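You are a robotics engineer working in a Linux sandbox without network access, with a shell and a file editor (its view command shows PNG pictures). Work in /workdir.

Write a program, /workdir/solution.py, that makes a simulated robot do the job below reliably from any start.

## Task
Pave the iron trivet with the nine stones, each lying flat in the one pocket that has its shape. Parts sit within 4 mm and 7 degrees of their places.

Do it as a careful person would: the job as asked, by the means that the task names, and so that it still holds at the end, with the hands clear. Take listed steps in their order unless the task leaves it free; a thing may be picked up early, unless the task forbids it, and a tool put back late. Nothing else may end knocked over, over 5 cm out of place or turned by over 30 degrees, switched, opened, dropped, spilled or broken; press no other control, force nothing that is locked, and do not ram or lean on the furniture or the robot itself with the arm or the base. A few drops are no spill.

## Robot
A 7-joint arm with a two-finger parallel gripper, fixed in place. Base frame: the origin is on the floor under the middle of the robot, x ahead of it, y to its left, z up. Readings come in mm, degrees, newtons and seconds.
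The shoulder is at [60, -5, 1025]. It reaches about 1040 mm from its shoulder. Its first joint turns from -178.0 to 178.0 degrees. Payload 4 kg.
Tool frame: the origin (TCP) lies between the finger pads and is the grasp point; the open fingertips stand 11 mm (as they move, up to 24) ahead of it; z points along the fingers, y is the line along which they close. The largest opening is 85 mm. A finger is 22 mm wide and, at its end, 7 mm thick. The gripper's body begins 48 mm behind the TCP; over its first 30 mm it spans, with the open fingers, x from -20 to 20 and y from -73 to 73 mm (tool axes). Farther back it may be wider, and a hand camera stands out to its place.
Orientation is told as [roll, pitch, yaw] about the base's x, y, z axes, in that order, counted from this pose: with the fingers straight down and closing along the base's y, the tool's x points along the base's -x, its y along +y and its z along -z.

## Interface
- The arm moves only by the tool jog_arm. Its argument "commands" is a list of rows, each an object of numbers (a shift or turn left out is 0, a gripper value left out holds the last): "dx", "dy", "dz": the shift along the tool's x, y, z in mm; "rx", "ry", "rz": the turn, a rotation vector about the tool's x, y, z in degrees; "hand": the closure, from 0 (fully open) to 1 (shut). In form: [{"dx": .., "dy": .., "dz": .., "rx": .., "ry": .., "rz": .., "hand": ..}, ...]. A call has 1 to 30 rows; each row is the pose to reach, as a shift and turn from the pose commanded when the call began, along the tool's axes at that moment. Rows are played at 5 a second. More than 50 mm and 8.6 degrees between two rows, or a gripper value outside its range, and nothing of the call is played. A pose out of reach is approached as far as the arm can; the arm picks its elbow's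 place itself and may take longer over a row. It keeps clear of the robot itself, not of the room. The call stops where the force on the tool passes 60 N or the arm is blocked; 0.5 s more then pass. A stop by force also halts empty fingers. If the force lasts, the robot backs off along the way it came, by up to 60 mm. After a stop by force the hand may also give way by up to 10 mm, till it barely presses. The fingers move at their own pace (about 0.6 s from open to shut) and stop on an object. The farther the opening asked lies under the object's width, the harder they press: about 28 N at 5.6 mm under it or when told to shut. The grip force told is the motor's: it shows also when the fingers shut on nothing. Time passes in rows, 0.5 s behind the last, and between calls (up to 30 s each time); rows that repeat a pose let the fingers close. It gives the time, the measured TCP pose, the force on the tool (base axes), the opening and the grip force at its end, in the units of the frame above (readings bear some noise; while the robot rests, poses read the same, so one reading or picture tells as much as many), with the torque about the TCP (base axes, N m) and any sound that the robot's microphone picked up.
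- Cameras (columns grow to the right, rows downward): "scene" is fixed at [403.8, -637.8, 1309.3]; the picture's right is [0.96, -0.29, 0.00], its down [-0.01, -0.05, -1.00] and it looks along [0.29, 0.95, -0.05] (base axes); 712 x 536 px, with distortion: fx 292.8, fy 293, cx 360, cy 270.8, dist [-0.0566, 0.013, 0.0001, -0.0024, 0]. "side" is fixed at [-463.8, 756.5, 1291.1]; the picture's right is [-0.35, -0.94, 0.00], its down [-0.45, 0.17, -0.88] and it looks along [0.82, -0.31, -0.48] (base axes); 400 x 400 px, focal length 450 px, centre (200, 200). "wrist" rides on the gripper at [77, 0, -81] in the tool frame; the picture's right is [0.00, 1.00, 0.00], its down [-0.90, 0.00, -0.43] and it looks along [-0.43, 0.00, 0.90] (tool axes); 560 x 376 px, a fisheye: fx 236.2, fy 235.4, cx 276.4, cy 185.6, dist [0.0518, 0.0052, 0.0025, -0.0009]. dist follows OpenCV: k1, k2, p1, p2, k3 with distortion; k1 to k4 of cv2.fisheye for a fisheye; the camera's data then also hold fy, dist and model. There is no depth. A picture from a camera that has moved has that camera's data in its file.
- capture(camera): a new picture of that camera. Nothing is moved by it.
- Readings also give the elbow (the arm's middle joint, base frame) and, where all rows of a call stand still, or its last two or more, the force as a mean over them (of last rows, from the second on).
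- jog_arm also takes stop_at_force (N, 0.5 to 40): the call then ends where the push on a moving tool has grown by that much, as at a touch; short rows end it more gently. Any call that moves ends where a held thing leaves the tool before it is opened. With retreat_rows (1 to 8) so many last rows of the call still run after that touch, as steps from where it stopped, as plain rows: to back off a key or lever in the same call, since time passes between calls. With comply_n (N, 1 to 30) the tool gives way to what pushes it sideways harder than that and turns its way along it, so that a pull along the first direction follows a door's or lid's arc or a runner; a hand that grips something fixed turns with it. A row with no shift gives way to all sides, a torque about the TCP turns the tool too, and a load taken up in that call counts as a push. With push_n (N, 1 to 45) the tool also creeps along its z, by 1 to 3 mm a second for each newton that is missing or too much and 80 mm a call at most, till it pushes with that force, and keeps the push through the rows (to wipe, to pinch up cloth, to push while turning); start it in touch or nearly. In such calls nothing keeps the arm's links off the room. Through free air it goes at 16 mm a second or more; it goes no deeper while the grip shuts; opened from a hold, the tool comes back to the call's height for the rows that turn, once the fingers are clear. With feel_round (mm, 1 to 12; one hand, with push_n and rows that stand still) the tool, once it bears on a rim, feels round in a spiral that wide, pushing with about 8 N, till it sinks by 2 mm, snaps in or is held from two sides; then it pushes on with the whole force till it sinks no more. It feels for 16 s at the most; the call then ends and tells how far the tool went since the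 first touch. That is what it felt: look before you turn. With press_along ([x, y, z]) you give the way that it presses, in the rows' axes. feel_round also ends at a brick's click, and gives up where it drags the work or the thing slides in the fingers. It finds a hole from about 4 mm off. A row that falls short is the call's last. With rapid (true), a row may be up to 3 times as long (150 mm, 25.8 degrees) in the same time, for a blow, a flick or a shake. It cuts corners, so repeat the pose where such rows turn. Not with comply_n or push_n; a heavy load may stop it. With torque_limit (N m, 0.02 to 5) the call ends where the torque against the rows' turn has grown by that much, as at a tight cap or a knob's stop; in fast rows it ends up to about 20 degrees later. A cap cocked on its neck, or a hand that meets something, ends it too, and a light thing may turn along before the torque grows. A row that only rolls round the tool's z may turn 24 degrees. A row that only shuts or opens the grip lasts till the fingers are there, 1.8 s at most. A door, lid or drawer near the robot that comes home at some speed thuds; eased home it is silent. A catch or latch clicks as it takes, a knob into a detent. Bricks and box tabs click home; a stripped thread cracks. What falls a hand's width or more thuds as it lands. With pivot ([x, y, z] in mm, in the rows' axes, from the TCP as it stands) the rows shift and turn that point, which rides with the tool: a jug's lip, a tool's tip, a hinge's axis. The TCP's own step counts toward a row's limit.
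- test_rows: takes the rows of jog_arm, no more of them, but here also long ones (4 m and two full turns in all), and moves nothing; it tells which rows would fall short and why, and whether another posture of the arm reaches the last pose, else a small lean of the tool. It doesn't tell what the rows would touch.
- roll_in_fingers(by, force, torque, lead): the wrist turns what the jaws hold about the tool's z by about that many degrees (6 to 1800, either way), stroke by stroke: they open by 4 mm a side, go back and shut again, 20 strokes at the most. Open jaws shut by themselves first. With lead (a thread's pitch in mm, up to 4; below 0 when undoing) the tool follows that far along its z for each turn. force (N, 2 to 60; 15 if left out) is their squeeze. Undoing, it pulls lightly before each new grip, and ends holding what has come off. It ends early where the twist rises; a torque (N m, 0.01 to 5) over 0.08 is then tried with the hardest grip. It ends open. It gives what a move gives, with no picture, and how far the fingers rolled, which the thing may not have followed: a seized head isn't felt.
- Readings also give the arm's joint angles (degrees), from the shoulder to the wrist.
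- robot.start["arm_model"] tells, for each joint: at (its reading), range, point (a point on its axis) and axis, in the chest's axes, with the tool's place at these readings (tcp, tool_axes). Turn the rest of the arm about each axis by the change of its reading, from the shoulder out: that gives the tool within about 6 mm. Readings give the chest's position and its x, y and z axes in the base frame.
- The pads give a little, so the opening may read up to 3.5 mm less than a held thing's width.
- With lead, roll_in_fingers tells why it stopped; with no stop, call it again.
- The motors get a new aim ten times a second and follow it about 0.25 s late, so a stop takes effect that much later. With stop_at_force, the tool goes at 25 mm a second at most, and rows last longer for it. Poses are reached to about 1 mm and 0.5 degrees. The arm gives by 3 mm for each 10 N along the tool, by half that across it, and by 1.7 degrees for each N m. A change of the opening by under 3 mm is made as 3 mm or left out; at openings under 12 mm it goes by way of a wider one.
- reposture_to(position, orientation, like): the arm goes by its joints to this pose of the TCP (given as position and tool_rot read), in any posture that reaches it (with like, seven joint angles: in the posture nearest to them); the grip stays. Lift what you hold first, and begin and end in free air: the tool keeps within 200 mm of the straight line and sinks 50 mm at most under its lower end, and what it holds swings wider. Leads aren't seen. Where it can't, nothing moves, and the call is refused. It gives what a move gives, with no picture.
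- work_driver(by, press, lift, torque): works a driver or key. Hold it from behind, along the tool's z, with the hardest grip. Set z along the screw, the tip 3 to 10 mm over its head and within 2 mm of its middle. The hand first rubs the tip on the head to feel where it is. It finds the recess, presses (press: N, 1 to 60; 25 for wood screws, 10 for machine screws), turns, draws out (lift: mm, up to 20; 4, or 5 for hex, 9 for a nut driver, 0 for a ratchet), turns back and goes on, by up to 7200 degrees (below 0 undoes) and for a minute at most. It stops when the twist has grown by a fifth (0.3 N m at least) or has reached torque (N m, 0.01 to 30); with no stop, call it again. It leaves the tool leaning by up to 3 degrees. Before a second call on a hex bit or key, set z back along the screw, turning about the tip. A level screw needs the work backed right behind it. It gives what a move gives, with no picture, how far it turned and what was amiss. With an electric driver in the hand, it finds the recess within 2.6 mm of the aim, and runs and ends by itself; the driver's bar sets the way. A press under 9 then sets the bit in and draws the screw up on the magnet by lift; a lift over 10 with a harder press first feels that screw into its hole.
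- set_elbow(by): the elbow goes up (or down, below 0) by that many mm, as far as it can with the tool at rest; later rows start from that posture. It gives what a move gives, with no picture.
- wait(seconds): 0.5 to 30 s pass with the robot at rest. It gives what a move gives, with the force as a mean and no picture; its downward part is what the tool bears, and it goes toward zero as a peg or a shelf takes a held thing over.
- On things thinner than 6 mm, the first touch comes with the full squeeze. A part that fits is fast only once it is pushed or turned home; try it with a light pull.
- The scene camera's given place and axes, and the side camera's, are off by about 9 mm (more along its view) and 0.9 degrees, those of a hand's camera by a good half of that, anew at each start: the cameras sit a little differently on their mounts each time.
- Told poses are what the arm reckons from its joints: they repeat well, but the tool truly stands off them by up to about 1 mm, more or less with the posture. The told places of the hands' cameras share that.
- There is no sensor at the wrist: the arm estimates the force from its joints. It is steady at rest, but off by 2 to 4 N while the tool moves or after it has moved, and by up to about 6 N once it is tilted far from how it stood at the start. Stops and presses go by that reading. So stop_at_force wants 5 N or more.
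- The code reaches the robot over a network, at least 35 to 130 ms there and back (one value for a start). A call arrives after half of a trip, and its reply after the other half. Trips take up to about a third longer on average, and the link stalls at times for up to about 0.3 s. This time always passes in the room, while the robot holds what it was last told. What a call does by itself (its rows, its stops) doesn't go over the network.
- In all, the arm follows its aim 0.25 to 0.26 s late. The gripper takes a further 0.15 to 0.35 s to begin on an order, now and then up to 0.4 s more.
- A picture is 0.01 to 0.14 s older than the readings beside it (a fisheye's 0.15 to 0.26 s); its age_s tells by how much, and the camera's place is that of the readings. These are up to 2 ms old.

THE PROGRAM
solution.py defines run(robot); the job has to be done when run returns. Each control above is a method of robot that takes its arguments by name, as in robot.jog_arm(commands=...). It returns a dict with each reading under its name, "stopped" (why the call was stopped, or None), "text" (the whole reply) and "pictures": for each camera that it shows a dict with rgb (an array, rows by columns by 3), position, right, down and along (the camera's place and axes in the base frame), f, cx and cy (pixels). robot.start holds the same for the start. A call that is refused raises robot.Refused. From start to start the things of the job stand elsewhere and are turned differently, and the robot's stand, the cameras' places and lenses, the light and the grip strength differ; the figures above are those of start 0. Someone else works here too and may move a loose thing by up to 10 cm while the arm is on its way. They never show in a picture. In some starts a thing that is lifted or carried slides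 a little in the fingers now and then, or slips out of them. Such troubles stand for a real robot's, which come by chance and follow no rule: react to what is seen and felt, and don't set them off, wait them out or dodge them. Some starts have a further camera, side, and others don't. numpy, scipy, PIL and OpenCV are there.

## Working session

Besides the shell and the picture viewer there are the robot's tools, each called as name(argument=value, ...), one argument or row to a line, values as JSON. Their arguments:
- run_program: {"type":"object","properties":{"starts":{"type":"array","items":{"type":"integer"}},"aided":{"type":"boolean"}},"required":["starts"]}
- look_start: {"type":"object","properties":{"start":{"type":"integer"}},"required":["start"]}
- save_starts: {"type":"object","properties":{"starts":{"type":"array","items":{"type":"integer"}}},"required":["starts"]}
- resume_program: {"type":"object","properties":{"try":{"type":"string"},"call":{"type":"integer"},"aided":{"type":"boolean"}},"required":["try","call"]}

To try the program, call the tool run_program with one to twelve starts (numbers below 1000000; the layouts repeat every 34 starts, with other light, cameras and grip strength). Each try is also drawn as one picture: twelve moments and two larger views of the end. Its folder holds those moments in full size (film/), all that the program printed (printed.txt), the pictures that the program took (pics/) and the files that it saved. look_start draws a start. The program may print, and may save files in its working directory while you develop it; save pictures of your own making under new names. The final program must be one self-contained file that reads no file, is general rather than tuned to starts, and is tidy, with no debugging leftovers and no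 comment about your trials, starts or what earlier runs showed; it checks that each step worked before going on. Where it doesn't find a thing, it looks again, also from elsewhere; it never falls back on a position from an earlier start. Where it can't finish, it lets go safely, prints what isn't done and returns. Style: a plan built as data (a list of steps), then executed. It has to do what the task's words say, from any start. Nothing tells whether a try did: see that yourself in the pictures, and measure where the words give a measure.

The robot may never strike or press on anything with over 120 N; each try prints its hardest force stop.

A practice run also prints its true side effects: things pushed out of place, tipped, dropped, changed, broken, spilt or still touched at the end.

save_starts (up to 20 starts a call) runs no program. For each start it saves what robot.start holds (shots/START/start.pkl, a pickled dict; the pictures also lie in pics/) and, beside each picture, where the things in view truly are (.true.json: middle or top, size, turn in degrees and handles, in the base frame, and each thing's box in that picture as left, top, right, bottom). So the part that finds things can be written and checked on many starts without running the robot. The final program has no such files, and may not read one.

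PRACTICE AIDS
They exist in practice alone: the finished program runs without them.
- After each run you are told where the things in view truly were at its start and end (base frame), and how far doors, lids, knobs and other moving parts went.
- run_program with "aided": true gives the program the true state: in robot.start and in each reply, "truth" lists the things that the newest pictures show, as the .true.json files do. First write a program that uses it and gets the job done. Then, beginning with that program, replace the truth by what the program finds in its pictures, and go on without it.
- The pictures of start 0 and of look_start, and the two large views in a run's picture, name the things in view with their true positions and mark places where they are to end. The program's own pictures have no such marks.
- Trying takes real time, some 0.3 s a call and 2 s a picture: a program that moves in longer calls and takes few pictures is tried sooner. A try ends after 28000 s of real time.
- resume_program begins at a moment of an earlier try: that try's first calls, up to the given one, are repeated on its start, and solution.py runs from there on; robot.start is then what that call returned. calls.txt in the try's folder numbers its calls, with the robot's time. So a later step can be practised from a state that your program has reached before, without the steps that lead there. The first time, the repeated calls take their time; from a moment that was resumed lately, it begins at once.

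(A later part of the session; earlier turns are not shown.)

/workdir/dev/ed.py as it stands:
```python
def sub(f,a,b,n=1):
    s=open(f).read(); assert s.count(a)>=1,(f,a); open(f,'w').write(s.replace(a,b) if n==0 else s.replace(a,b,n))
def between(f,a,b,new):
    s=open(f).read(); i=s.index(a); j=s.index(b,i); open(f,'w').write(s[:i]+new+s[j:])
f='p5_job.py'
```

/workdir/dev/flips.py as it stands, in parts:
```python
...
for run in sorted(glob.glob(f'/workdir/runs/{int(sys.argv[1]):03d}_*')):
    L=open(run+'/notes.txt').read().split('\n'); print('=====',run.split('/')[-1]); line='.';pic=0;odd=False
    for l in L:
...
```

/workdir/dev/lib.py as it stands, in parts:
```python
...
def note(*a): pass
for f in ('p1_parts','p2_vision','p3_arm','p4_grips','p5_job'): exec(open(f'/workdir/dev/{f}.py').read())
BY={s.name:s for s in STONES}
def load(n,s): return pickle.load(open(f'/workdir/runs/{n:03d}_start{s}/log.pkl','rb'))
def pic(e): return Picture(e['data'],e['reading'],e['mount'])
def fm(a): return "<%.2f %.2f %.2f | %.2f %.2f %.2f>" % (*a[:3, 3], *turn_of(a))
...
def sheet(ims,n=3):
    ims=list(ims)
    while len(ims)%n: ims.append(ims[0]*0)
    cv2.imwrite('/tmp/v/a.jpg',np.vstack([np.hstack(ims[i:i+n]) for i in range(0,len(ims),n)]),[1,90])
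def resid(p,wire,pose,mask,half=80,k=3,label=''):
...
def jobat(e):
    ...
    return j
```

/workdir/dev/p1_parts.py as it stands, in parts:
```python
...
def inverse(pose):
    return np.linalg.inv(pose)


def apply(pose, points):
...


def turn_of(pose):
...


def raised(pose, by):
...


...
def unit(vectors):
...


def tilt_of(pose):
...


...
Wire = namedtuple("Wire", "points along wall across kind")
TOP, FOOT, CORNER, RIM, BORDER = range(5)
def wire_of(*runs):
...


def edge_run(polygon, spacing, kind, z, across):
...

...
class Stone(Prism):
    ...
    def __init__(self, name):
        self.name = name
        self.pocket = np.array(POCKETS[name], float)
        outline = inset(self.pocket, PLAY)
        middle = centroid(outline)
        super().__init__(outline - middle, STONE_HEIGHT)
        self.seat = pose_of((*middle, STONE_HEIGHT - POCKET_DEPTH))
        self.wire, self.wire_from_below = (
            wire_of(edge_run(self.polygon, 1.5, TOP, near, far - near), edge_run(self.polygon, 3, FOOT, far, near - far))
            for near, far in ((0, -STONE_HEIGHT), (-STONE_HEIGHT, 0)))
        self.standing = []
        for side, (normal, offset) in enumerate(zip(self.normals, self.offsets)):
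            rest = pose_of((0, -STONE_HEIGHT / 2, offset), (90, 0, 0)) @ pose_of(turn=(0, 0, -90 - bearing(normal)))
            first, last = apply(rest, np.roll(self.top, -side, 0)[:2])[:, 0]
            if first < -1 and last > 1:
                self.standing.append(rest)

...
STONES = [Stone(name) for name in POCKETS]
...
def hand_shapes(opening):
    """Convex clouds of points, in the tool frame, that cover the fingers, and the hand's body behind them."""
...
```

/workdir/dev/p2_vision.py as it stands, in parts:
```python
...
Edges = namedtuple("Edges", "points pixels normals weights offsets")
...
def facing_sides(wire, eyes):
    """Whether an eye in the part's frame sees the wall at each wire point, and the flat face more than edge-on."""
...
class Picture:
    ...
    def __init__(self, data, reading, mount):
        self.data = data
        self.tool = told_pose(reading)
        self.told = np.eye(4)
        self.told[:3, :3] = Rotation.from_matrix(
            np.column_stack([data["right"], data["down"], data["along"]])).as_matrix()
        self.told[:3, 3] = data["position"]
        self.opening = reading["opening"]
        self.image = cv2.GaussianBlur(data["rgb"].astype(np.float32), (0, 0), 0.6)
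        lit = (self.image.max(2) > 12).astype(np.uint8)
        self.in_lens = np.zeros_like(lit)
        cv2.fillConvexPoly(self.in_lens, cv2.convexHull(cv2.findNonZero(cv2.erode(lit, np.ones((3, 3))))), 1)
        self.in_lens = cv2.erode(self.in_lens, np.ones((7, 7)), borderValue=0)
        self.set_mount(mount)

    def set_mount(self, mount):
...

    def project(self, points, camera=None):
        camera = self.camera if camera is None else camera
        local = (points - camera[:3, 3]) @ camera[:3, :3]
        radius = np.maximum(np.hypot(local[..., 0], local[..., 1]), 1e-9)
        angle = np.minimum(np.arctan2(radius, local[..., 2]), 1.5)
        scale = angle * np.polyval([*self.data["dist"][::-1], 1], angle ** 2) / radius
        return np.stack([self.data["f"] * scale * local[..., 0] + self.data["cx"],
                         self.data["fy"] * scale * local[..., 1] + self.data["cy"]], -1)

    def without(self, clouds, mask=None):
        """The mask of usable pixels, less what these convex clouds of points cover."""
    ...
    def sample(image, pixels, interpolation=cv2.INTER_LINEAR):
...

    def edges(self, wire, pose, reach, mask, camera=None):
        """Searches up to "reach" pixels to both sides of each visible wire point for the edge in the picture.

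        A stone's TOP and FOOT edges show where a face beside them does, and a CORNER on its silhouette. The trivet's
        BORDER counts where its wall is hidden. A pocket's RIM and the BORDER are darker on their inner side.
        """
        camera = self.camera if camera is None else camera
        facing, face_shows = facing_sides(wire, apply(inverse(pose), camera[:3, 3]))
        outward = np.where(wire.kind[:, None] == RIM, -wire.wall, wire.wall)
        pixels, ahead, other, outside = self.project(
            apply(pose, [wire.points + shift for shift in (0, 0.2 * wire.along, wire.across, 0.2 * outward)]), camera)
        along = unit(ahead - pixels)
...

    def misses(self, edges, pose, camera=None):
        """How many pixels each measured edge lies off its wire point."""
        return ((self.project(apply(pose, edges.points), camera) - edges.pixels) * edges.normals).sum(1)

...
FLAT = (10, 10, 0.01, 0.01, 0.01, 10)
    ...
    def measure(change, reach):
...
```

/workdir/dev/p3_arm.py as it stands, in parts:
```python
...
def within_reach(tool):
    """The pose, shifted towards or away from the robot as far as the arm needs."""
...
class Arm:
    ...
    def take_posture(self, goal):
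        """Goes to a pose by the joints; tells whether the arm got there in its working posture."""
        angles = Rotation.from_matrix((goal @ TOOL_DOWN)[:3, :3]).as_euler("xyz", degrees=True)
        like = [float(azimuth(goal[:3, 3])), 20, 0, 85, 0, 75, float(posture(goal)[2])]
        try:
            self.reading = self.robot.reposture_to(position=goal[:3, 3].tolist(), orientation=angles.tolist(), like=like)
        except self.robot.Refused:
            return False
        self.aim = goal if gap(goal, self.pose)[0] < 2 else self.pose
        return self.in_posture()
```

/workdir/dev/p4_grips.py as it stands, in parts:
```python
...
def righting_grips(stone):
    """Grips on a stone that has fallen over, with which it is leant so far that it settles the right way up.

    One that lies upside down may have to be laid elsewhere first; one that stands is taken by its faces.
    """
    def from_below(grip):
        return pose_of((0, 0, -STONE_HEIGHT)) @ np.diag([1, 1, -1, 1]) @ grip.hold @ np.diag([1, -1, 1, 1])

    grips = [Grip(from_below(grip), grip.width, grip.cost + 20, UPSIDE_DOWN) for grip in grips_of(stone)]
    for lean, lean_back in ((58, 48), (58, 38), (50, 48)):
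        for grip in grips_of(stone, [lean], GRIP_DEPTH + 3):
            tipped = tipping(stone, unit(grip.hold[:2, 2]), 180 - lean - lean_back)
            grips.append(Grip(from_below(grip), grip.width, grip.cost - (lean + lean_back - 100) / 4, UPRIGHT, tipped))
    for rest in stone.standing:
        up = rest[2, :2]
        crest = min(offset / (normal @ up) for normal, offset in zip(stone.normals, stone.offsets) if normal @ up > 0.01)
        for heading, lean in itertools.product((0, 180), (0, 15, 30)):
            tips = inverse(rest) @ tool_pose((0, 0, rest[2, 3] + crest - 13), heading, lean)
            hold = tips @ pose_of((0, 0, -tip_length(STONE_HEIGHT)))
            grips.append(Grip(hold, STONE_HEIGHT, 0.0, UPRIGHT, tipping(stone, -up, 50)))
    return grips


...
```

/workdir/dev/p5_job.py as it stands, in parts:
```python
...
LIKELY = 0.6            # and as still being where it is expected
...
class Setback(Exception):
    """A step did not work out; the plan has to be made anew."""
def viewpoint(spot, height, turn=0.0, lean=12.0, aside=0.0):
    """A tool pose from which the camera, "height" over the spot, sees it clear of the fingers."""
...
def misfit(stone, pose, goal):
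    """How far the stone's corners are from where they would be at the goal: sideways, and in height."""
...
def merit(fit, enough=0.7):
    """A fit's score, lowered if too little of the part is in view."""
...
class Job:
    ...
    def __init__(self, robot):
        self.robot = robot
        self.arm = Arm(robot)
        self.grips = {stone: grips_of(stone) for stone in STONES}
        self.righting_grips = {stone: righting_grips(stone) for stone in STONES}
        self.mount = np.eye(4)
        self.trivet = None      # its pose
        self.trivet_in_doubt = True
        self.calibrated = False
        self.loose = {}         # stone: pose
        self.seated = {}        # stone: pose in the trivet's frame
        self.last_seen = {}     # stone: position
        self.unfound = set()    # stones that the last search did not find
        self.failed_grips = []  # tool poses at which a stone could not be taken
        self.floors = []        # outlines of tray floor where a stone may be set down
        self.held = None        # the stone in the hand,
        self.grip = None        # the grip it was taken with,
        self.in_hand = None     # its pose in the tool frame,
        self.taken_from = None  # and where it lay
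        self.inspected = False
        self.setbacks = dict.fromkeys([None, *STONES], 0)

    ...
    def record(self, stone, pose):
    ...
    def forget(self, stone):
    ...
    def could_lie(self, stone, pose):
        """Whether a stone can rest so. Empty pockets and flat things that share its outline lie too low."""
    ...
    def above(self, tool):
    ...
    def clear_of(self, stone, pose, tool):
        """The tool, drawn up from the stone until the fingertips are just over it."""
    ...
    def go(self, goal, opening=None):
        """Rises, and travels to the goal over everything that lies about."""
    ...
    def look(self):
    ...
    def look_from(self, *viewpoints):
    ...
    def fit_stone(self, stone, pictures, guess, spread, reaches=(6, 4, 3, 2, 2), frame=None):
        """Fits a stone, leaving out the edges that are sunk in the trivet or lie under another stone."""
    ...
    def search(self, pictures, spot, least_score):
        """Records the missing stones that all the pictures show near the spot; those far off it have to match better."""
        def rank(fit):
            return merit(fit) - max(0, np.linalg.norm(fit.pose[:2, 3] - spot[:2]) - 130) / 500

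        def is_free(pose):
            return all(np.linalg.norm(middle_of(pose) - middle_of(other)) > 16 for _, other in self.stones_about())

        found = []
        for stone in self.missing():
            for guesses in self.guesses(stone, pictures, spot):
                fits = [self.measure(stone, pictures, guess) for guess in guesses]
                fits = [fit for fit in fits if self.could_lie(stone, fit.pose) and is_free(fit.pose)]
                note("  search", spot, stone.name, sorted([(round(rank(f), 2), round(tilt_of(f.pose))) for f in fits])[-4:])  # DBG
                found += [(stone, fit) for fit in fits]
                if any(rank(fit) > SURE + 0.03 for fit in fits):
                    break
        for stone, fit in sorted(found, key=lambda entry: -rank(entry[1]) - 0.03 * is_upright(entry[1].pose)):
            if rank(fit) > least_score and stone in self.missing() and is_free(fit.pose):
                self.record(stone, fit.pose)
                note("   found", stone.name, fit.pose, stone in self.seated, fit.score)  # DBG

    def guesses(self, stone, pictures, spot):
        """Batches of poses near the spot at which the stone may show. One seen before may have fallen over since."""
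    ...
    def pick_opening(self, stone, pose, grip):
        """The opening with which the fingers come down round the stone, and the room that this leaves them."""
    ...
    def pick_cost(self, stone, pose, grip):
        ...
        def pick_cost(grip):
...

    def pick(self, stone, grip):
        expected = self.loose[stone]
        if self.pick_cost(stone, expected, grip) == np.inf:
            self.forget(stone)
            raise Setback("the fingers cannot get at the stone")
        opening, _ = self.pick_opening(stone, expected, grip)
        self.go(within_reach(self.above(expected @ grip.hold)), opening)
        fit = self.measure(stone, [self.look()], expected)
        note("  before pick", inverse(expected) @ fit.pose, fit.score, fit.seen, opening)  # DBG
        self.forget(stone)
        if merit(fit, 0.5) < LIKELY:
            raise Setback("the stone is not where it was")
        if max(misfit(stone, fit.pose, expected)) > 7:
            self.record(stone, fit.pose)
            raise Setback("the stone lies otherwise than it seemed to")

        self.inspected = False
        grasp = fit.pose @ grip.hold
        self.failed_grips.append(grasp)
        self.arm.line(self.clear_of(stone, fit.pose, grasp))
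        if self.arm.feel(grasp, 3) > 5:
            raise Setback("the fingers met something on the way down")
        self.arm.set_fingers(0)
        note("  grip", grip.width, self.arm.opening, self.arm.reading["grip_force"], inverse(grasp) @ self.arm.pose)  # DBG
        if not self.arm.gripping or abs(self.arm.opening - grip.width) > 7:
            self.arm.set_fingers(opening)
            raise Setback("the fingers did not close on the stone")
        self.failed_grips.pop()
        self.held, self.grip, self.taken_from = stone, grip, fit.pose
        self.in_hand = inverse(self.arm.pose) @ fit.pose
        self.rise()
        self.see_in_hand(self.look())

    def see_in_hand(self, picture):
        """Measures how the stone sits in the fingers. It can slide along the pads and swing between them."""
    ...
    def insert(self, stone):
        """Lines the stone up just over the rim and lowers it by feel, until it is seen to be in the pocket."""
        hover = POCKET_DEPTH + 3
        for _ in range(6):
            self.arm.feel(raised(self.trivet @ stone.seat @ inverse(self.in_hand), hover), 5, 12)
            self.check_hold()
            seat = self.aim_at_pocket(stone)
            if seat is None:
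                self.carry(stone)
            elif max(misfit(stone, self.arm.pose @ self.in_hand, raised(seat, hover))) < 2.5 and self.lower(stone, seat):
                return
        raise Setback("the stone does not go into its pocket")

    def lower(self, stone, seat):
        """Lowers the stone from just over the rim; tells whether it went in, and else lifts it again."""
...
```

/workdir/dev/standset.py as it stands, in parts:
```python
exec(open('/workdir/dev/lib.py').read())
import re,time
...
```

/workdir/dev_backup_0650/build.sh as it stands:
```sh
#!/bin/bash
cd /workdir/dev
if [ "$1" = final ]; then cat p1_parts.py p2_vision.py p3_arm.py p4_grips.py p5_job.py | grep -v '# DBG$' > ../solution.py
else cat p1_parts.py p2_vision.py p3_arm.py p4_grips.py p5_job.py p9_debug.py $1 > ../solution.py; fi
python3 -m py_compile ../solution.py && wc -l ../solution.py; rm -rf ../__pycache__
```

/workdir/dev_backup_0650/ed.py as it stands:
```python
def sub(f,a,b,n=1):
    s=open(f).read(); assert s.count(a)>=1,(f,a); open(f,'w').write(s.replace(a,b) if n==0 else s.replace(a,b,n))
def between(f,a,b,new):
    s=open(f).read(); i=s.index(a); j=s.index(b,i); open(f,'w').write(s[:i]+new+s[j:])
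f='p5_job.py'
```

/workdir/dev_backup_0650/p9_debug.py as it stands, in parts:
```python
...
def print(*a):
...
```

```bash
cd /workdir/dev; cat > /tmp/e.py <<'E'
exec(open('/workdir/dev/ed.py').read())
between('p2_vision.py','''        A stone's TOP and FOOT edges show''','    def misses(self','''        A stone's TOP and FOOT edges show where a face beside them does, and a CORNER on its silhouette. Of a wall seen
        nearly edge-on, either edge may be the one that shows. The trivet's BORDER counts where its wall is hidden.
        A pocket's RIM and the BORDER are darker on their inner side.
        """
        facing, face_shows = facing_sides(wire, apply(inverse(pose), self.camera[:3, 3]))
        outward = np.where(wire.kind[:, None] == RIM, -wire.wall, wire.wall)
        pixels, ahead, other, outside = self.project(
            apply(pose, [wire.points + shift for shift in (0, 0.2 * wire.along, wire.across, 0.2 * outward)]))
        along = unit(ahead - pixels)
        normals = along[:, ::-1] * (1, -1)
        normals *= np.sign(((outside - pixels) * normals).sum(1, keepdims=True))
        thin_wall = facing & (np.abs(((other - pixels) * normals).sum(1)) < 3)
        keep = self.sample(mask, pixels[None], cv2.INTER_NEAREST)[0] > 0
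        on_stone = face_shows | (facing & ~thin_wall)
        keep &= np.choose(wire.kind, [on_stone, on_stone, facing != face_shows, ~thin_wall, ~facing])
        if keep.sum() < 8:
            return None
        wire, pixels, other, along, normals, thin_wall = (
            Wire(*(column[keep] for column in wire)), *(a[keep] for a in (pixels, other, along, normals, thin_wall)))
        half_wall = ((other - pixels) * normals).sum(1) * (thin_wall & (wire.kind < CORNER)) / 2

        steps = np.arange(-reach - 3, reach + 3.1, 0.5)
        line = pixels[:, None] + normals[:, None] * (half_wall[:, None] + steps)[..., None]
        profile = sum(self.sample(self.image, line + shift * along[:, None]) for shift in (-1.2, 0, 1.2)) / 3
        change = profile[:, 3:] - profile[:, :-3]
        steps = (steps[3:] + steps[:-3]) / 2
        strength = np.where(wire.kind[:, None] >= RIM, np.maximum(change.mean(2), 0) * 2,
                            np.sqrt((change ** 2).mean(2)))
        inner = strength[:, 1:-1]
        distance = np.abs(np.abs(steps[1:-1]) - np.abs(half_wall[:, None]))
        peaks = (inner >= strength[:, :-2]) & (inner > strength[:, 2:]) & (distance < reach + 0.3)
        appeal = peaks * inner / (inner + 12) * np.exp(-0.5 * (distance / reach) ** 2)
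        best, rows = appeal.argmax(1) + 1, np.arange(len(pixels))
        before, peak, after = (strength[rows, best + i] for i in (-1, 0, 1))
        found = steps[best] + 0.25 * np.clip((after - before) / np.maximum(2 * peak - before - after, 1e-6), -1, 1)
        at_other = found * half_wall > 0
        weights = peaks.any(1) * peak ** 2 / (peak ** 2 + 4.0 ** 2) * np.where(thin_wall, 0.8, 1)
        return Edges(wire.points + wire.across * at_other[:, None], pixels + normals * (half_wall + found)[:, None],
                     normals, weights, found + np.where(at_other, -half_wall, half_wall))

''')
sub('p2_vision.py','def edges(self, wire, pose, reach, mask, camera=None):','def edges(self, wire, pose, reach, mask):')
sub('p2_vision.py','''    def misses(self, edges, pose, camera=None):''','''    def misses(self, edges, pose):''')
sub('p2_vision.py','''self.project(apply(pose, edges.points), camera)''','''self.project(apply(pose, edges.points))''')
sub('p2_vision.py','''    def project(self, points, camera=None):
        camera = self.camera if camera is None else camera
        local = (points - camera[:3, 3]) @ camera[:3, :3]
''','''    def project(self, points):
        local = (points - self.camera[:3, 3]) @ self.camera[:3, :3]
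''')
E
python3 /tmp/e.py; grep -n "set_mount\|project(.*camera" p?_*.py
cat > /tmp/d2.py <<'E'
import sys
src=open('/workdir/dev/lib.py').read()
if sys.argv[1]=='old': src=src.replace("f'/workdir/dev/{f}.py'","'/tmp/p2_old.py' if f=='p2_vision' else f'/workdir/dev/{f}.py'")
exec(src)
import re,os
out=[]
for r in sorted(glob.glob('/workdir/runs/015*/log.pkl')+glob.glob('/workdir/runs/009*/log.pkl')+glob.glob('/workdir/runs/008*/log.pkl')):
    d=os.path.dirname(r); t=open(d+'/notes.txt').read(); L=pickle.load(open(r,'rb'))
    for name,i in re.findall(r'\npick (\w+ \w+) .*\n  \[pic (\d+)\]',t):
        e=L[int(i)]; st=BY[name]; g=e['loose'].get(name)
        if g is None or tilt_of(g)>1: continue
        j=jobat(e); p=pic(e)
        m=j.measure(st,[p],g); flat=j.fit_stone(st,[p],g,FLAT,(4,3,2,2))
        out.append((os.path.basename(d),int(i),name,m.score,flat.score,tilt_of(m.pose),*(flat.pose-g)[:2,3],turn_of(inverse(g)@flat.pose)[2]))
pickle.dump(out,open(f'/tmp/d2_{sys.argv[1]}.pkl','wb'))
a=np.array([o[3:] for o in out]); ok=a[:,1]>.5
print(sys.argv[1],len(a),'false tilts',(a[ok,2]>3).sum(),'flat score pct',np.percentile(a[ok,1],[0,2,10,50,90]),'median abs dx dy dyaw',np.median(np.abs(a[ok,3:]),0),np.percentile(np.abs(a[ok,3:]),90,axis=0))
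for o in out:
    if o[5]>3 or o[4]<.75: print('  ',o[:3],np.array(o[3:]))
E
python3 /tmp/d2.py old & python3 /tmp/d2.py new > /tmp/new.txt; wait; cat /tmp/new.txt
```

```text
p2_vision.py:37:        self.set_mount(mount)
p2_vision.py:39:    def set_mount(self, mount):
old 162 false tilts 7 flat score pct [0.67 0.7  0.77 0.89 0.95] median abs dx dy dyaw [0.39 0.48 0.13] [0.95 1.11 0.65]
   ('009_start20', 32, 'brown shield') [ 0.81  0.72  0.   -0.49 -0.45 -0.36]
   ('009_start5', 50, 'beige centre') [ 0.95  0.86  8.05 -0.11 -0.9  -0.1 ]
   ('009_start8', 30, 'beige long') [ 0.12  0.11  0.    0.03 -1.51 -1.48]
   ('009_start9', 36, 'grey block') [ 0.89  0.75  0.   -0.65  0.41  0.43]
   ('009_start9', 43, 'brown wedge') [ 0.73  0.67  0.    1.04 -0.   -0.23]
   ('015_start35', 14, 'grey corner') [ 0.8   0.73  0.    0.78 -0.59  0.44]
   ('015_start40', 38, 'beige centre') [ 0.95  0.88  9.94  0.01 -0.35  0.13]
   ('015_start43', 16, 'brown shield') [0.7  0.7  0.   1.06 0.25 0.71]
   ('015_start43', 42, 'beige centre') [ 0.85  0.68  8.73  0.25 -0.82 -0.  ]
   ('015_start43', 67, 'brown wedge') [ 0.79  0.68  0.    0.26 -0.06  0.07]
   ('015_start43', 91, 'beige long') [ 0.89  0.7  11.82  0.74 -0.48 -0.68]
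   ('015_start43', 95, 'beige long') [ 0.89  0.7  11.18  0.4   0.02 -0.86]
   ('015_start43', 99, 'beige long') [ 0.88  0.7  12.86  0.51 -0.07 -0.77]
   ('015_start43', 103, 'beige long') [ 0.9   0.71 11.72  0.29 -0.22 -0.65]
   ('015_start55', 20, 'beige corner') [0.88 0.74 0.   0.03 0.75 0.36]
new 162 false tilts 0 flat score pct [0.7  0.74 0.79 0.89 0.95] median abs dx dy dyaw [0.35 0.48 0.13] [0.98 1.11 0.57]
   ('009_start20', 32, 'brown shield') [ 0.81  0.72  0.   -0.49 -0.45 -0.36]
   ('009_start8', 30, 'beige long') [ 0.12  0.11  0.    0.03 -1.51 -1.48]
   ('009_start9', 36, 'grey block') [ 0.89  0.75  0.   -0.65  0.41  0.43]
   ('015_start35', 14, 'grey corner') [ 0.8   0.73  0.    0.78 -0.59  0.44]
   ('015_start43', 16, 'brown shield') [0.7  0.7  0.   1.06 0.25 0.71]
   ('015_start55', 20, 'beige corner') [0.88 0.74 0.   0.03 0.75 0.36]
```

```bash
cd /workdir/dev; cat > /tmp/e.py <<'E'
exec(open('/workdir/dev/ed.py').read())
between(f,'''    def pick(self, stone, grip):''','''        self.inspected = False
        grasp =''','''    def confirm(self, stone, tool, opening):
        """Goes over a loose stone and measures it anew. A change in height or tilt takes more views to be believed."""
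        expected = self.loose[stone]
        self.go(tool, opening)
        pictures = [self.look()]
        fit = self.measure(stone, pictures, expected)
        note("  before pick", inverse(expected) @ fit.pose, fit.score, fit.seen, opening)  # DBG
        if fit.score > LIKELY and misfit(stone, fit.pose, expected)[1] > 2:
            pictures += self.look_from(*(viewpoint(expected[:3, 3], 200, aside=aside) for aside in (-70, 70)))
            fit = self.measure(stone, pictures, expected)
            note("  ! before pick, 3 views", inverse(expected) @ fit.pose, fit.score, fit.seen, opening)  # DBG
            self.go(tool, opening)
        self.forget(stone)
        if merit(fit, 0.5) < LIKELY:
            raise Setback("the stone is not where it was")
        sideways, height = misfit(stone, fit.pose, expected)
        if sideways > 7 or height > 4:
            self.record(stone, fit.pose)
            raise Setback("the stone lies otherwise than it seemed to")
        return fit.pose

    def pick(self, stone, grip):
        if self.pick_cost(stone, self.loose[stone], grip) == np.inf:
            self.forget(stone)
            raise Setback("the fingers cannot get at the stone")
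        opening, _ = self.pick_opening(stone, self.loose[stone], grip)
        pose = self.confirm(stone, within_reach(self.above(self.loose[stone] @ grip.hold)), opening)

''')
sub(f,'''        grasp = fit.pose @ grip.hold
        self.failed_grips.append(grasp)
        self.arm.line(self.clear_of(stone, fit.pose, grasp))''','''        grasp = pose @ grip.hold
        self.failed_grips.append(grasp)
        self.arm.line(self.clear_of(stone, pose, grasp))''')
sub(f,'''stone, grip, fit.pose
        self.in_hand = inverse(self.arm.pose) @ fit.pose''','''stone, grip, pose
        self.in_hand = inverse(self.arm.pose) @ pose''')
between('p2_vision.py','''        self.set_mount(mount)
''','''    def project(''','''        fingers, body = ([apply(self.tool, shape) for shape in shapes] for shapes in hand_shapes(reading["opening"]))
        self.between_fingers = self.without(body, self.in_lens)
        self.clear = self.without(fingers, self.between_fingers)

''')
sub('p2_vision.py','''        self.told[:3, 3] = data["position"]
''','''        self.told[:3, 3] = data["position"]
        self.camera = self.told @ mount
''')
E
python3 /tmp/e.py; sed -n 20,45p p2_vision.py
cat > /tmp/d3.py <<'E'
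import sys
src=open('/workdir/dev/lib.py').read()
if sys.argv[1]=='old': src=src.replace("f'/workdir/dev/{f}.py'","'/tmp/p2_old.py' if f=='p2_vision' else f'/workdir/dev/{f}.py'")
exec(src)
import re,os
out=[];wrong=[]
for r in sorted(glob.glob('/workdir/runs/015*/log.pkl')):
    d=os.path.dirname(r); L=pickle.load(open(r,'rb'))
    for i,e in enumerate(L):
        if e['held'] and e['reading']['grip_force']>5:
            j=jobat(e); j.held=BY[e['held']]; j.in_hand=e['in_hand']; p=pic(e)
            sc=[]
            globals()['note']=lambda *a: sc.append(a[2])
            try: j.see_in_hand(p)
            except Exception as x: print(d,i,'x',x); continue
            out.append((os.path.basename(d),i,e['held'],j.in_hand,sc[-1]))
    globals()['note']=lambda *a: None
    first=[i for i,e in enumerate(L) if not np.allclose(e['mount'],np.eye(4))][0]
    loose=max((e['loose'] for e in L[first:first+25] if not e['seated']),key=len)
    for a in (first+1,first+3):
        j=jobat(dict(L[a],loose={})); ps=[pic(L[k]) for k in (a,a+1)]
        spot=np.array([*(ps[0].camera+ps[1].camera)[:2,3]/2,j.tray_level])
        for st in STONES:
            fits=[j.measure(st,ps,g) for g in next(j.guesses(st,ps,spot))]
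            fits=[f for f in fits if j.could_lie(st,f.pose)]
            for f in fits:
                right=st.name in loose and max(misfit(st,f.pose,loose[st.name]))<4
                wrong.append((right,merit(f)))
pickle.dump((out,wrong),open(f'/tmp/d3_{sys.argv[1]}.pkl','wb'))
E
python3 /tmp/d3.py old & python3 /tmp/d3.py new; wait
cat > /tmp/d4.py <<'E'
exec(open('/workdir/dev/lib.py').read())
o,wo=pickle.load(open('/tmp/d3_old.pkl','rb')); n,wn=pickle.load(open('/tmp/d3_new.pkl','rb'))
N={x[:2]:x for x in n}; D=[]
for x in o:
    y=N.get(x[:2])
    if y is None: print('missing',x[:3]); continue
    m=misfit(BY[x[2]],x[3],y[3]); D.append((*m,x[4],y[4]))
    if max(m)>.7: print(x[:3],np.array(D[-1]))
print(np.percentile(D,[0,10,50,90,100],axis=0))
for w in (wo,wn):
    w=np.array(w); print('right',np.percentile(w[w[:,0]==1,1],[0,5,50]),'wrong',np.sort(w[w[:,0]==0,1])[-8:])
E
python3 /tmp/d4.py
```

```text
class Picture:
    """A picture of the hand's fisheye camera. "mount" corrects the camera's told pose."""

    def __init__(self, data, reading, mount):
        self.data = data
        self.tool = told_pose(reading)
        self.told = np.eye(4)
        self.told[:3, :3] = Rotation.from_matrix(
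            np.column_stack([data["right"], data["down"], data["along"]])).as_matrix()
        self.told[:3, 3] = data["position"]
        self.camera = self.told @ mount
        self.opening = reading["opening"]
        self.image = cv2.GaussianBlur(data["rgb"].astype(np.float32), (0, 0), 0.6)
        lit = (self.image.max(2) > 12).astype(np.uint8)
        self.in_lens = np.zeros_like(lit)
        cv2.fillConvexPoly(self.in_lens, cv2.convexHull(cv2.findNonZero(cv2.erode(lit, np.ones((3, 3))))), 1)
        self.in_lens = cv2.erode(self.in_lens, np.ones((7, 7)), borderValue=0)
        fingers, body = ([apply(self.tool, shape) for shape in shapes] for shapes in hand_shapes(reading["opening"]))
        self.between_fingers = self.without(body, self.in_lens)
        self.clear = self.without(fingers, self.between_fingers)

    def project(self, points):
        local = (points - self.camera[:3, 3]) @ self.camera[:3, :3]
        radius = np.maximum(np.hypot(local[..., 0], local[..., 1]), 1e-9)
        angle = np.minimum(np.arctan2(radius, local[..., 2]), 1.5)
('015_start35', 51, 'beige centre') [0.99 3.12 0.82 0.83]
('015_start35', 52, 'beige centre') [0.73 1.   0.79 0.82]
('015_start35', 53, 'beige centre') [0.89 1.99 0.83 0.84]
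('015_start43', 45, 'beige centre') [2.48 4.97 0.76 0.84]
('015_start43', 46, 'beige centre') [0.48 1.17 0.84 0.9 ]
('015_start43', 47, 'beige centre') [0.43 1.12 0.83 0.9 ]
('015_start43', 68, 'brown wedge') [0.38 0.74 0.86 0.86]
('015_start43', 69, 'brown wedge') [0.53 1.13 0.76 0.86]
[[0.   0.   0.55 0.55]
 [0.   0.   0.82 0.82]
 [0.   0.   0.88 0.89]
 [0.08 0.18 0.93 0.93]
 [2.48 4.97 0.97 0.97]]
right [0.74 0.79 0.87] wrong [0.66 0.66 0.66 0.66 0.67 0.67 0.67 0.67]
right [0.73 0.79 0.88] wrong [0.66 0.66 0.67 0.67 0.67 0.67 0.68 0.68]
```

```bash
cd /workdir/dev; cat > /tmp/d5.py <<'E'
exec(open('/workdir/dev/lib.py').read())
o,wo=pickle.load(open('/tmp/d3_old.pkl','rb')); n,wn=pickle.load(open('/tmp/d3_new.pkl','rb'))
O={x[:2]:x for x in o};N={x[:2]:x for x in n}
ims=[]
for s,i in ((35,50),(35,51),(35,52),(35,53),(35,54),(43,45),(43,46),(43,47),(43,48)):
    k=(f'015_start{s}',i)
    if k not in O: continue
    e=load(15,s)[i]; p=pic(e); st=BY[O[k][2]]
    print(k,fm(inverse(e['in_hand'])@O[k][3]),fm(inverse(e['in_hand'])@N[k][3]), 'tilt',tilt_of(p.tool@O[k][3]).round(1),tilt_of(p.tool@N[k][3]).round(1))
    if i in (51,53,45): ims+=[resid(p,st.wire,p.tool@X[k][3],p.between_fingers,70,4,f'{s}:{i} {l}') for X,l in ((O,'old'),(N,'new'))]
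sheet(ims[::2]+ims[1::2],3)
E
python3 /tmp/d5.py; cat /tmp/t8.py | head -30; time python3 /tmp/t8.py | tail -8
```

```text
('015_start35', 51) <0.99 -0.23 -0.57 | -3.65 2.36 -0.11> <0.27 -0.57 -0.03 | -0.31 0.07 0.20> tilt 4.3 0.3
('015_start35', 52) <0.18 -0.23 1.26 | 2.47 -1.34 0.12> <-0.44 -0.35 0.54 | 2.13 -2.02 0.57> tilt 2.7 2.8
('015_start35', 53) <-0.06 -0.09 0.61 | 1.66 -0.69 0.06> <-0.45 -0.13 -0.38 | 0.22 -0.16 0.29> tilt 1.8 0.4
('015_start35', 54) <-0.71 -0.05 -0.69 | -0.93 0.30 0.22> <-0.86 -0.10 -0.95 | -1.12 0.44 0.25> tilt 1.1 1.3
('015_start43', 45) <1.28 -4.82 -10.61 | -6.86 0.48 -0.71> <-0.29 -2.15 -6.21 | -6.99 -0.10 -0.68> tilt 8.5 8.9
('015_start43', 46) <-1.51 0.48 3.19 | 2.79 1.12 0.07> <-1.63 0.44 3.61 | 3.95 0.81 0.25> tilt 3.3 4.3
('015_start43', 47) <-0.35 0.15 0.12 | -0.23 0.46 0.00> <-0.47 0.07 0.43 | 0.98 0.09 0.18> tilt 0.7 1.0
('015_start43', 48) <0.56 -0.40 0.49 | 4.44 1.00 0.13> <0.56 -0.40 0.49 | 4.45 1.00 0.13> tilt 4.4 4.4
exec(open('/workdir/dev/lib.py').read())
import time
out=[]
for run,st,E,ii,name,spot,t in pickle.load(open('/workdir/dev/stand.pkl','rb'))[int(sys.argv[1])::2]:
    s=BY[name]; j=jobat(E[0]); ps=[pic(e) for e in E]; t0=time.time()
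    j.missing=lambda: [s] if s not in j.loose else []; j.forget(s); j.last_seen[s]=spot
    j.search(ps,spot,SURE)
    out.append('%d:%d %s %.0fs'%(st,ii[0],'t%.0f e%.0f'%(tilt_of(j.loose[s]),np.linalg.norm(middle_of(j.loose[s])-t['centre'])) if s in j.loose else 'MISS',time.time()-t0))
print(' | '.join(out))Traceback (most recent call last):
  File "/tmp/t8.py", line 4, in <module>
    for run,st,E,ii,name,spot,t in pickle.load(open('/workdir/dev/stand.pkl','rb'))[int(sys.argv[1])::2]:
                                                                                        ~~~~~~~~^^^
IndexError: list index out of range

real	0m0.450s
user	0m0.527s
sys	0m0.096s
```

View /tmp/v/a.jpg

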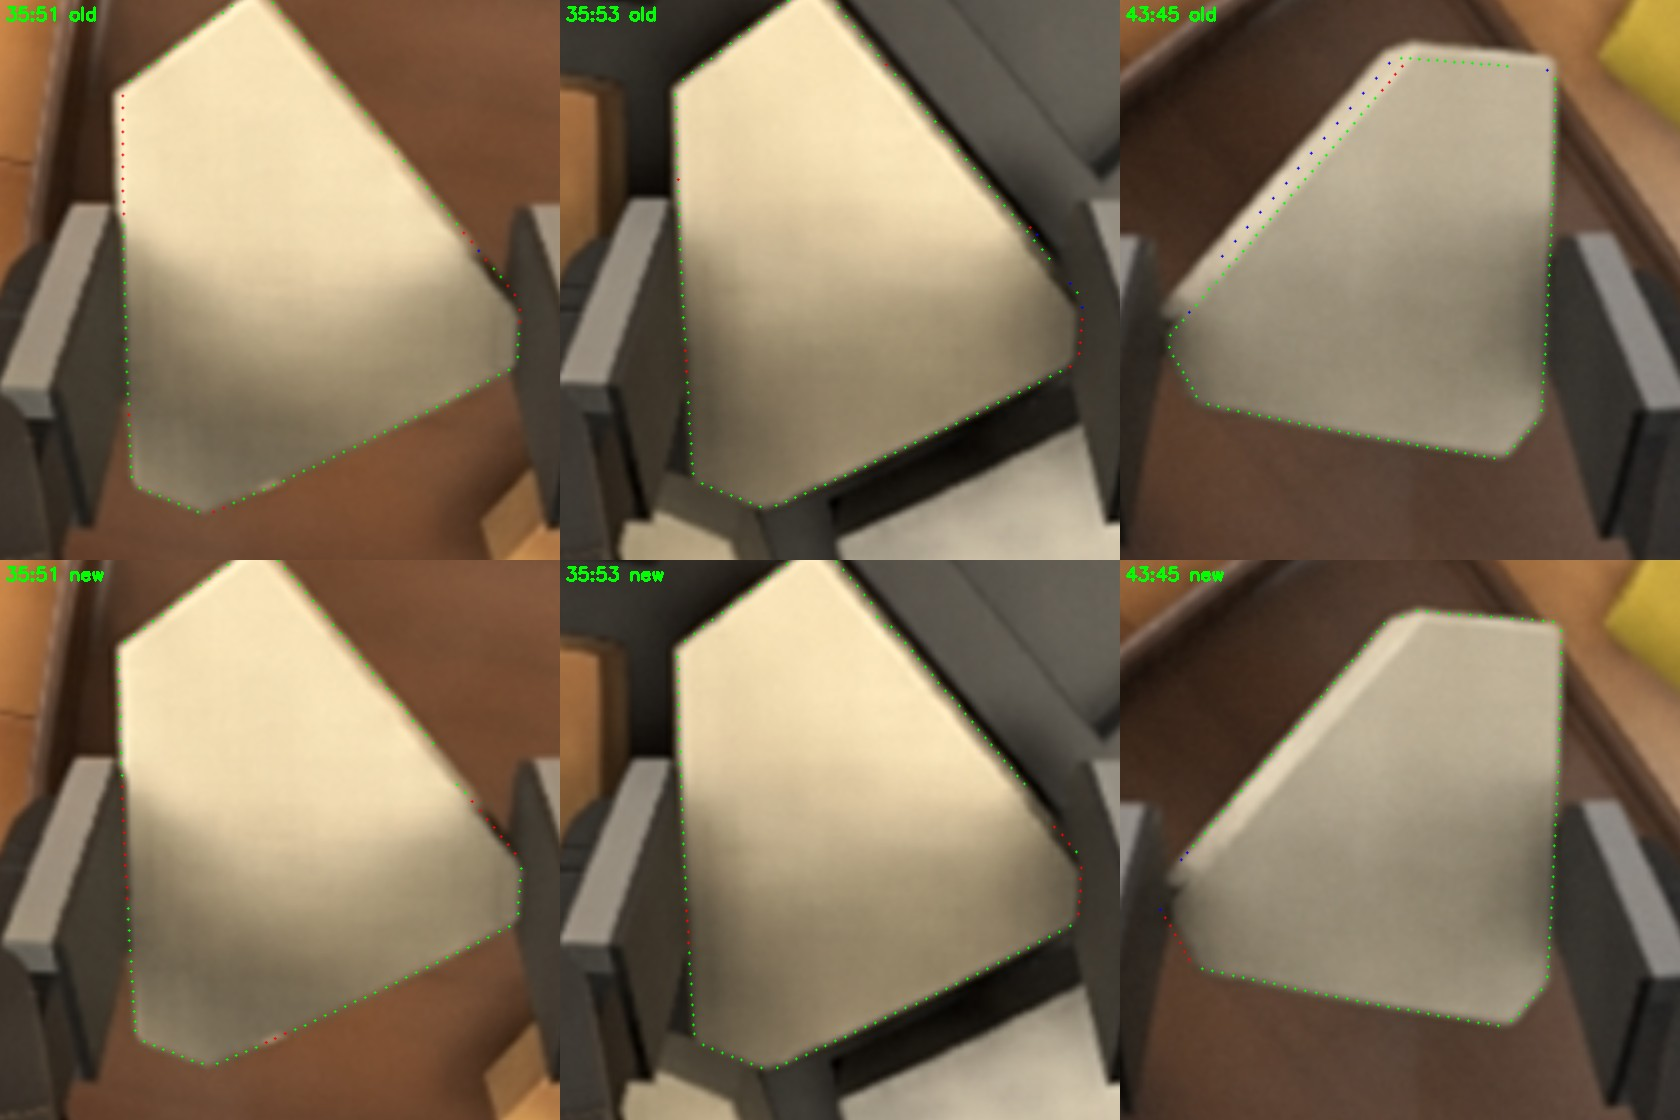

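```bash
cd /workdir/dev; python3 /tmp/t8.py 0 > /tmp/a0 & python3 /tmp/t8.py 1 > /tmp/a1; wait; cat /tmp/a0 /tmp/a1
cat > /tmp/e.py <<'E'
exec(open('/workdir/dev/ed.py').read())
sub('p1_parts.py','''            wire_of(edge_run(self.polygon, 1.5, TOP, near, far - near), edge_run(self.polygon, 3, FOOT, far, near - far))
''','''            wire_of(edge_run(self.polygon, 1.5, TOP, near, far - near),
                    edge_run(self.polygon, 3, FOOT, far, near - far))
''')
sub('p3_arm.py','''self.robot.reposture_to(position=goal[:3, 3].tolist(), orientation=angles.tolist(), like=like)''','''self.robot.reposture_to(position=goal[:3, 3].tolist(), orientation=angles.tolist(),
                                                   like=like)''')
sub('p4_grips.py','''        crest = min(offset / (normal @ up) for normal, offset in zip(stone.normals, stone.offsets) if normal @ up > 0.01)''','''        crest = min(offset / (normal @ up)
                    for normal, offset in zip(stone.normals, stone.offsets) if normal @ up > 0.01)''')
sub(f,'''that all the pictures show near the spot; those far off it have to match better.''','''that all the pictures show near the spot; those far off have to match better.''')
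sub(f,'''            elif max(misfit(stone, self.arm.pose @ self.in_hand, raised(seat, hover))) < 2.5 and self.lower(stone, seat):
                return
''','''                continue
            lined_up = max(misfit(stone, self.arm.pose @ self.in_hand, raised(seat, hover))) < 2.5
            if lined_up and self.lower(stone, seat):
                return
''')
E
python3 /tmp/e.py; ./build.sh; cat p[1-5]_*.py | grep -v '# DBG$' | awk 'length>120 {print length": "$0}'
```

```text
11:14 t90 e2 9s | 11:49 t90 e2 7s | 11:80 t90 e5 12s | 15:24 t90 e1 11s | 15:49 t90 e4 11s | 16:29 t90 e2 20s | 16:60 t89 e3 10s | 16:126 t90 e2 7s | 17:21 t90 e1 11s | 17:41 t86 e1 7s | 17:72 t90 e4 11s | 17:140 t90 e1 11s | 17:192 t90 e2 9s | 18:24 t90 e1 9s | 18:62 t90 e4 8s | 18:82 t90 e1 5s | 18:124 t90 e5 11s | 18:189 t90 e4 8s | 18:282 t91 e2 13s | 18:292 t90 e2 7s
11:28 t90 e1 11s | 11:65 t90 e3 12s | 15:14 t85 e4 9s | 15:34 t90 e3 12s | 15:117 t90 e4 12s | 16:50 t90 e2 7s | 16:75 t90 e3 10s | 16:145 t90 e3 10s | 17:31 t90 e3 9s | 17:57 t90 e3 12s | 17:103 t90 e1 11s | 17:173 t90 e4 11s | 18:14 t90 e3 9s | 18:52 t90 e4 10s | 18:72 t90 e3 9s | 18:87 t90 e1 6s | 18:160 t90 e1 35s | 18:208 t90 e4 18s | 18:287 t90 e2 8s | 18:297 t90 e2 8s
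1630 ../solution.py
```

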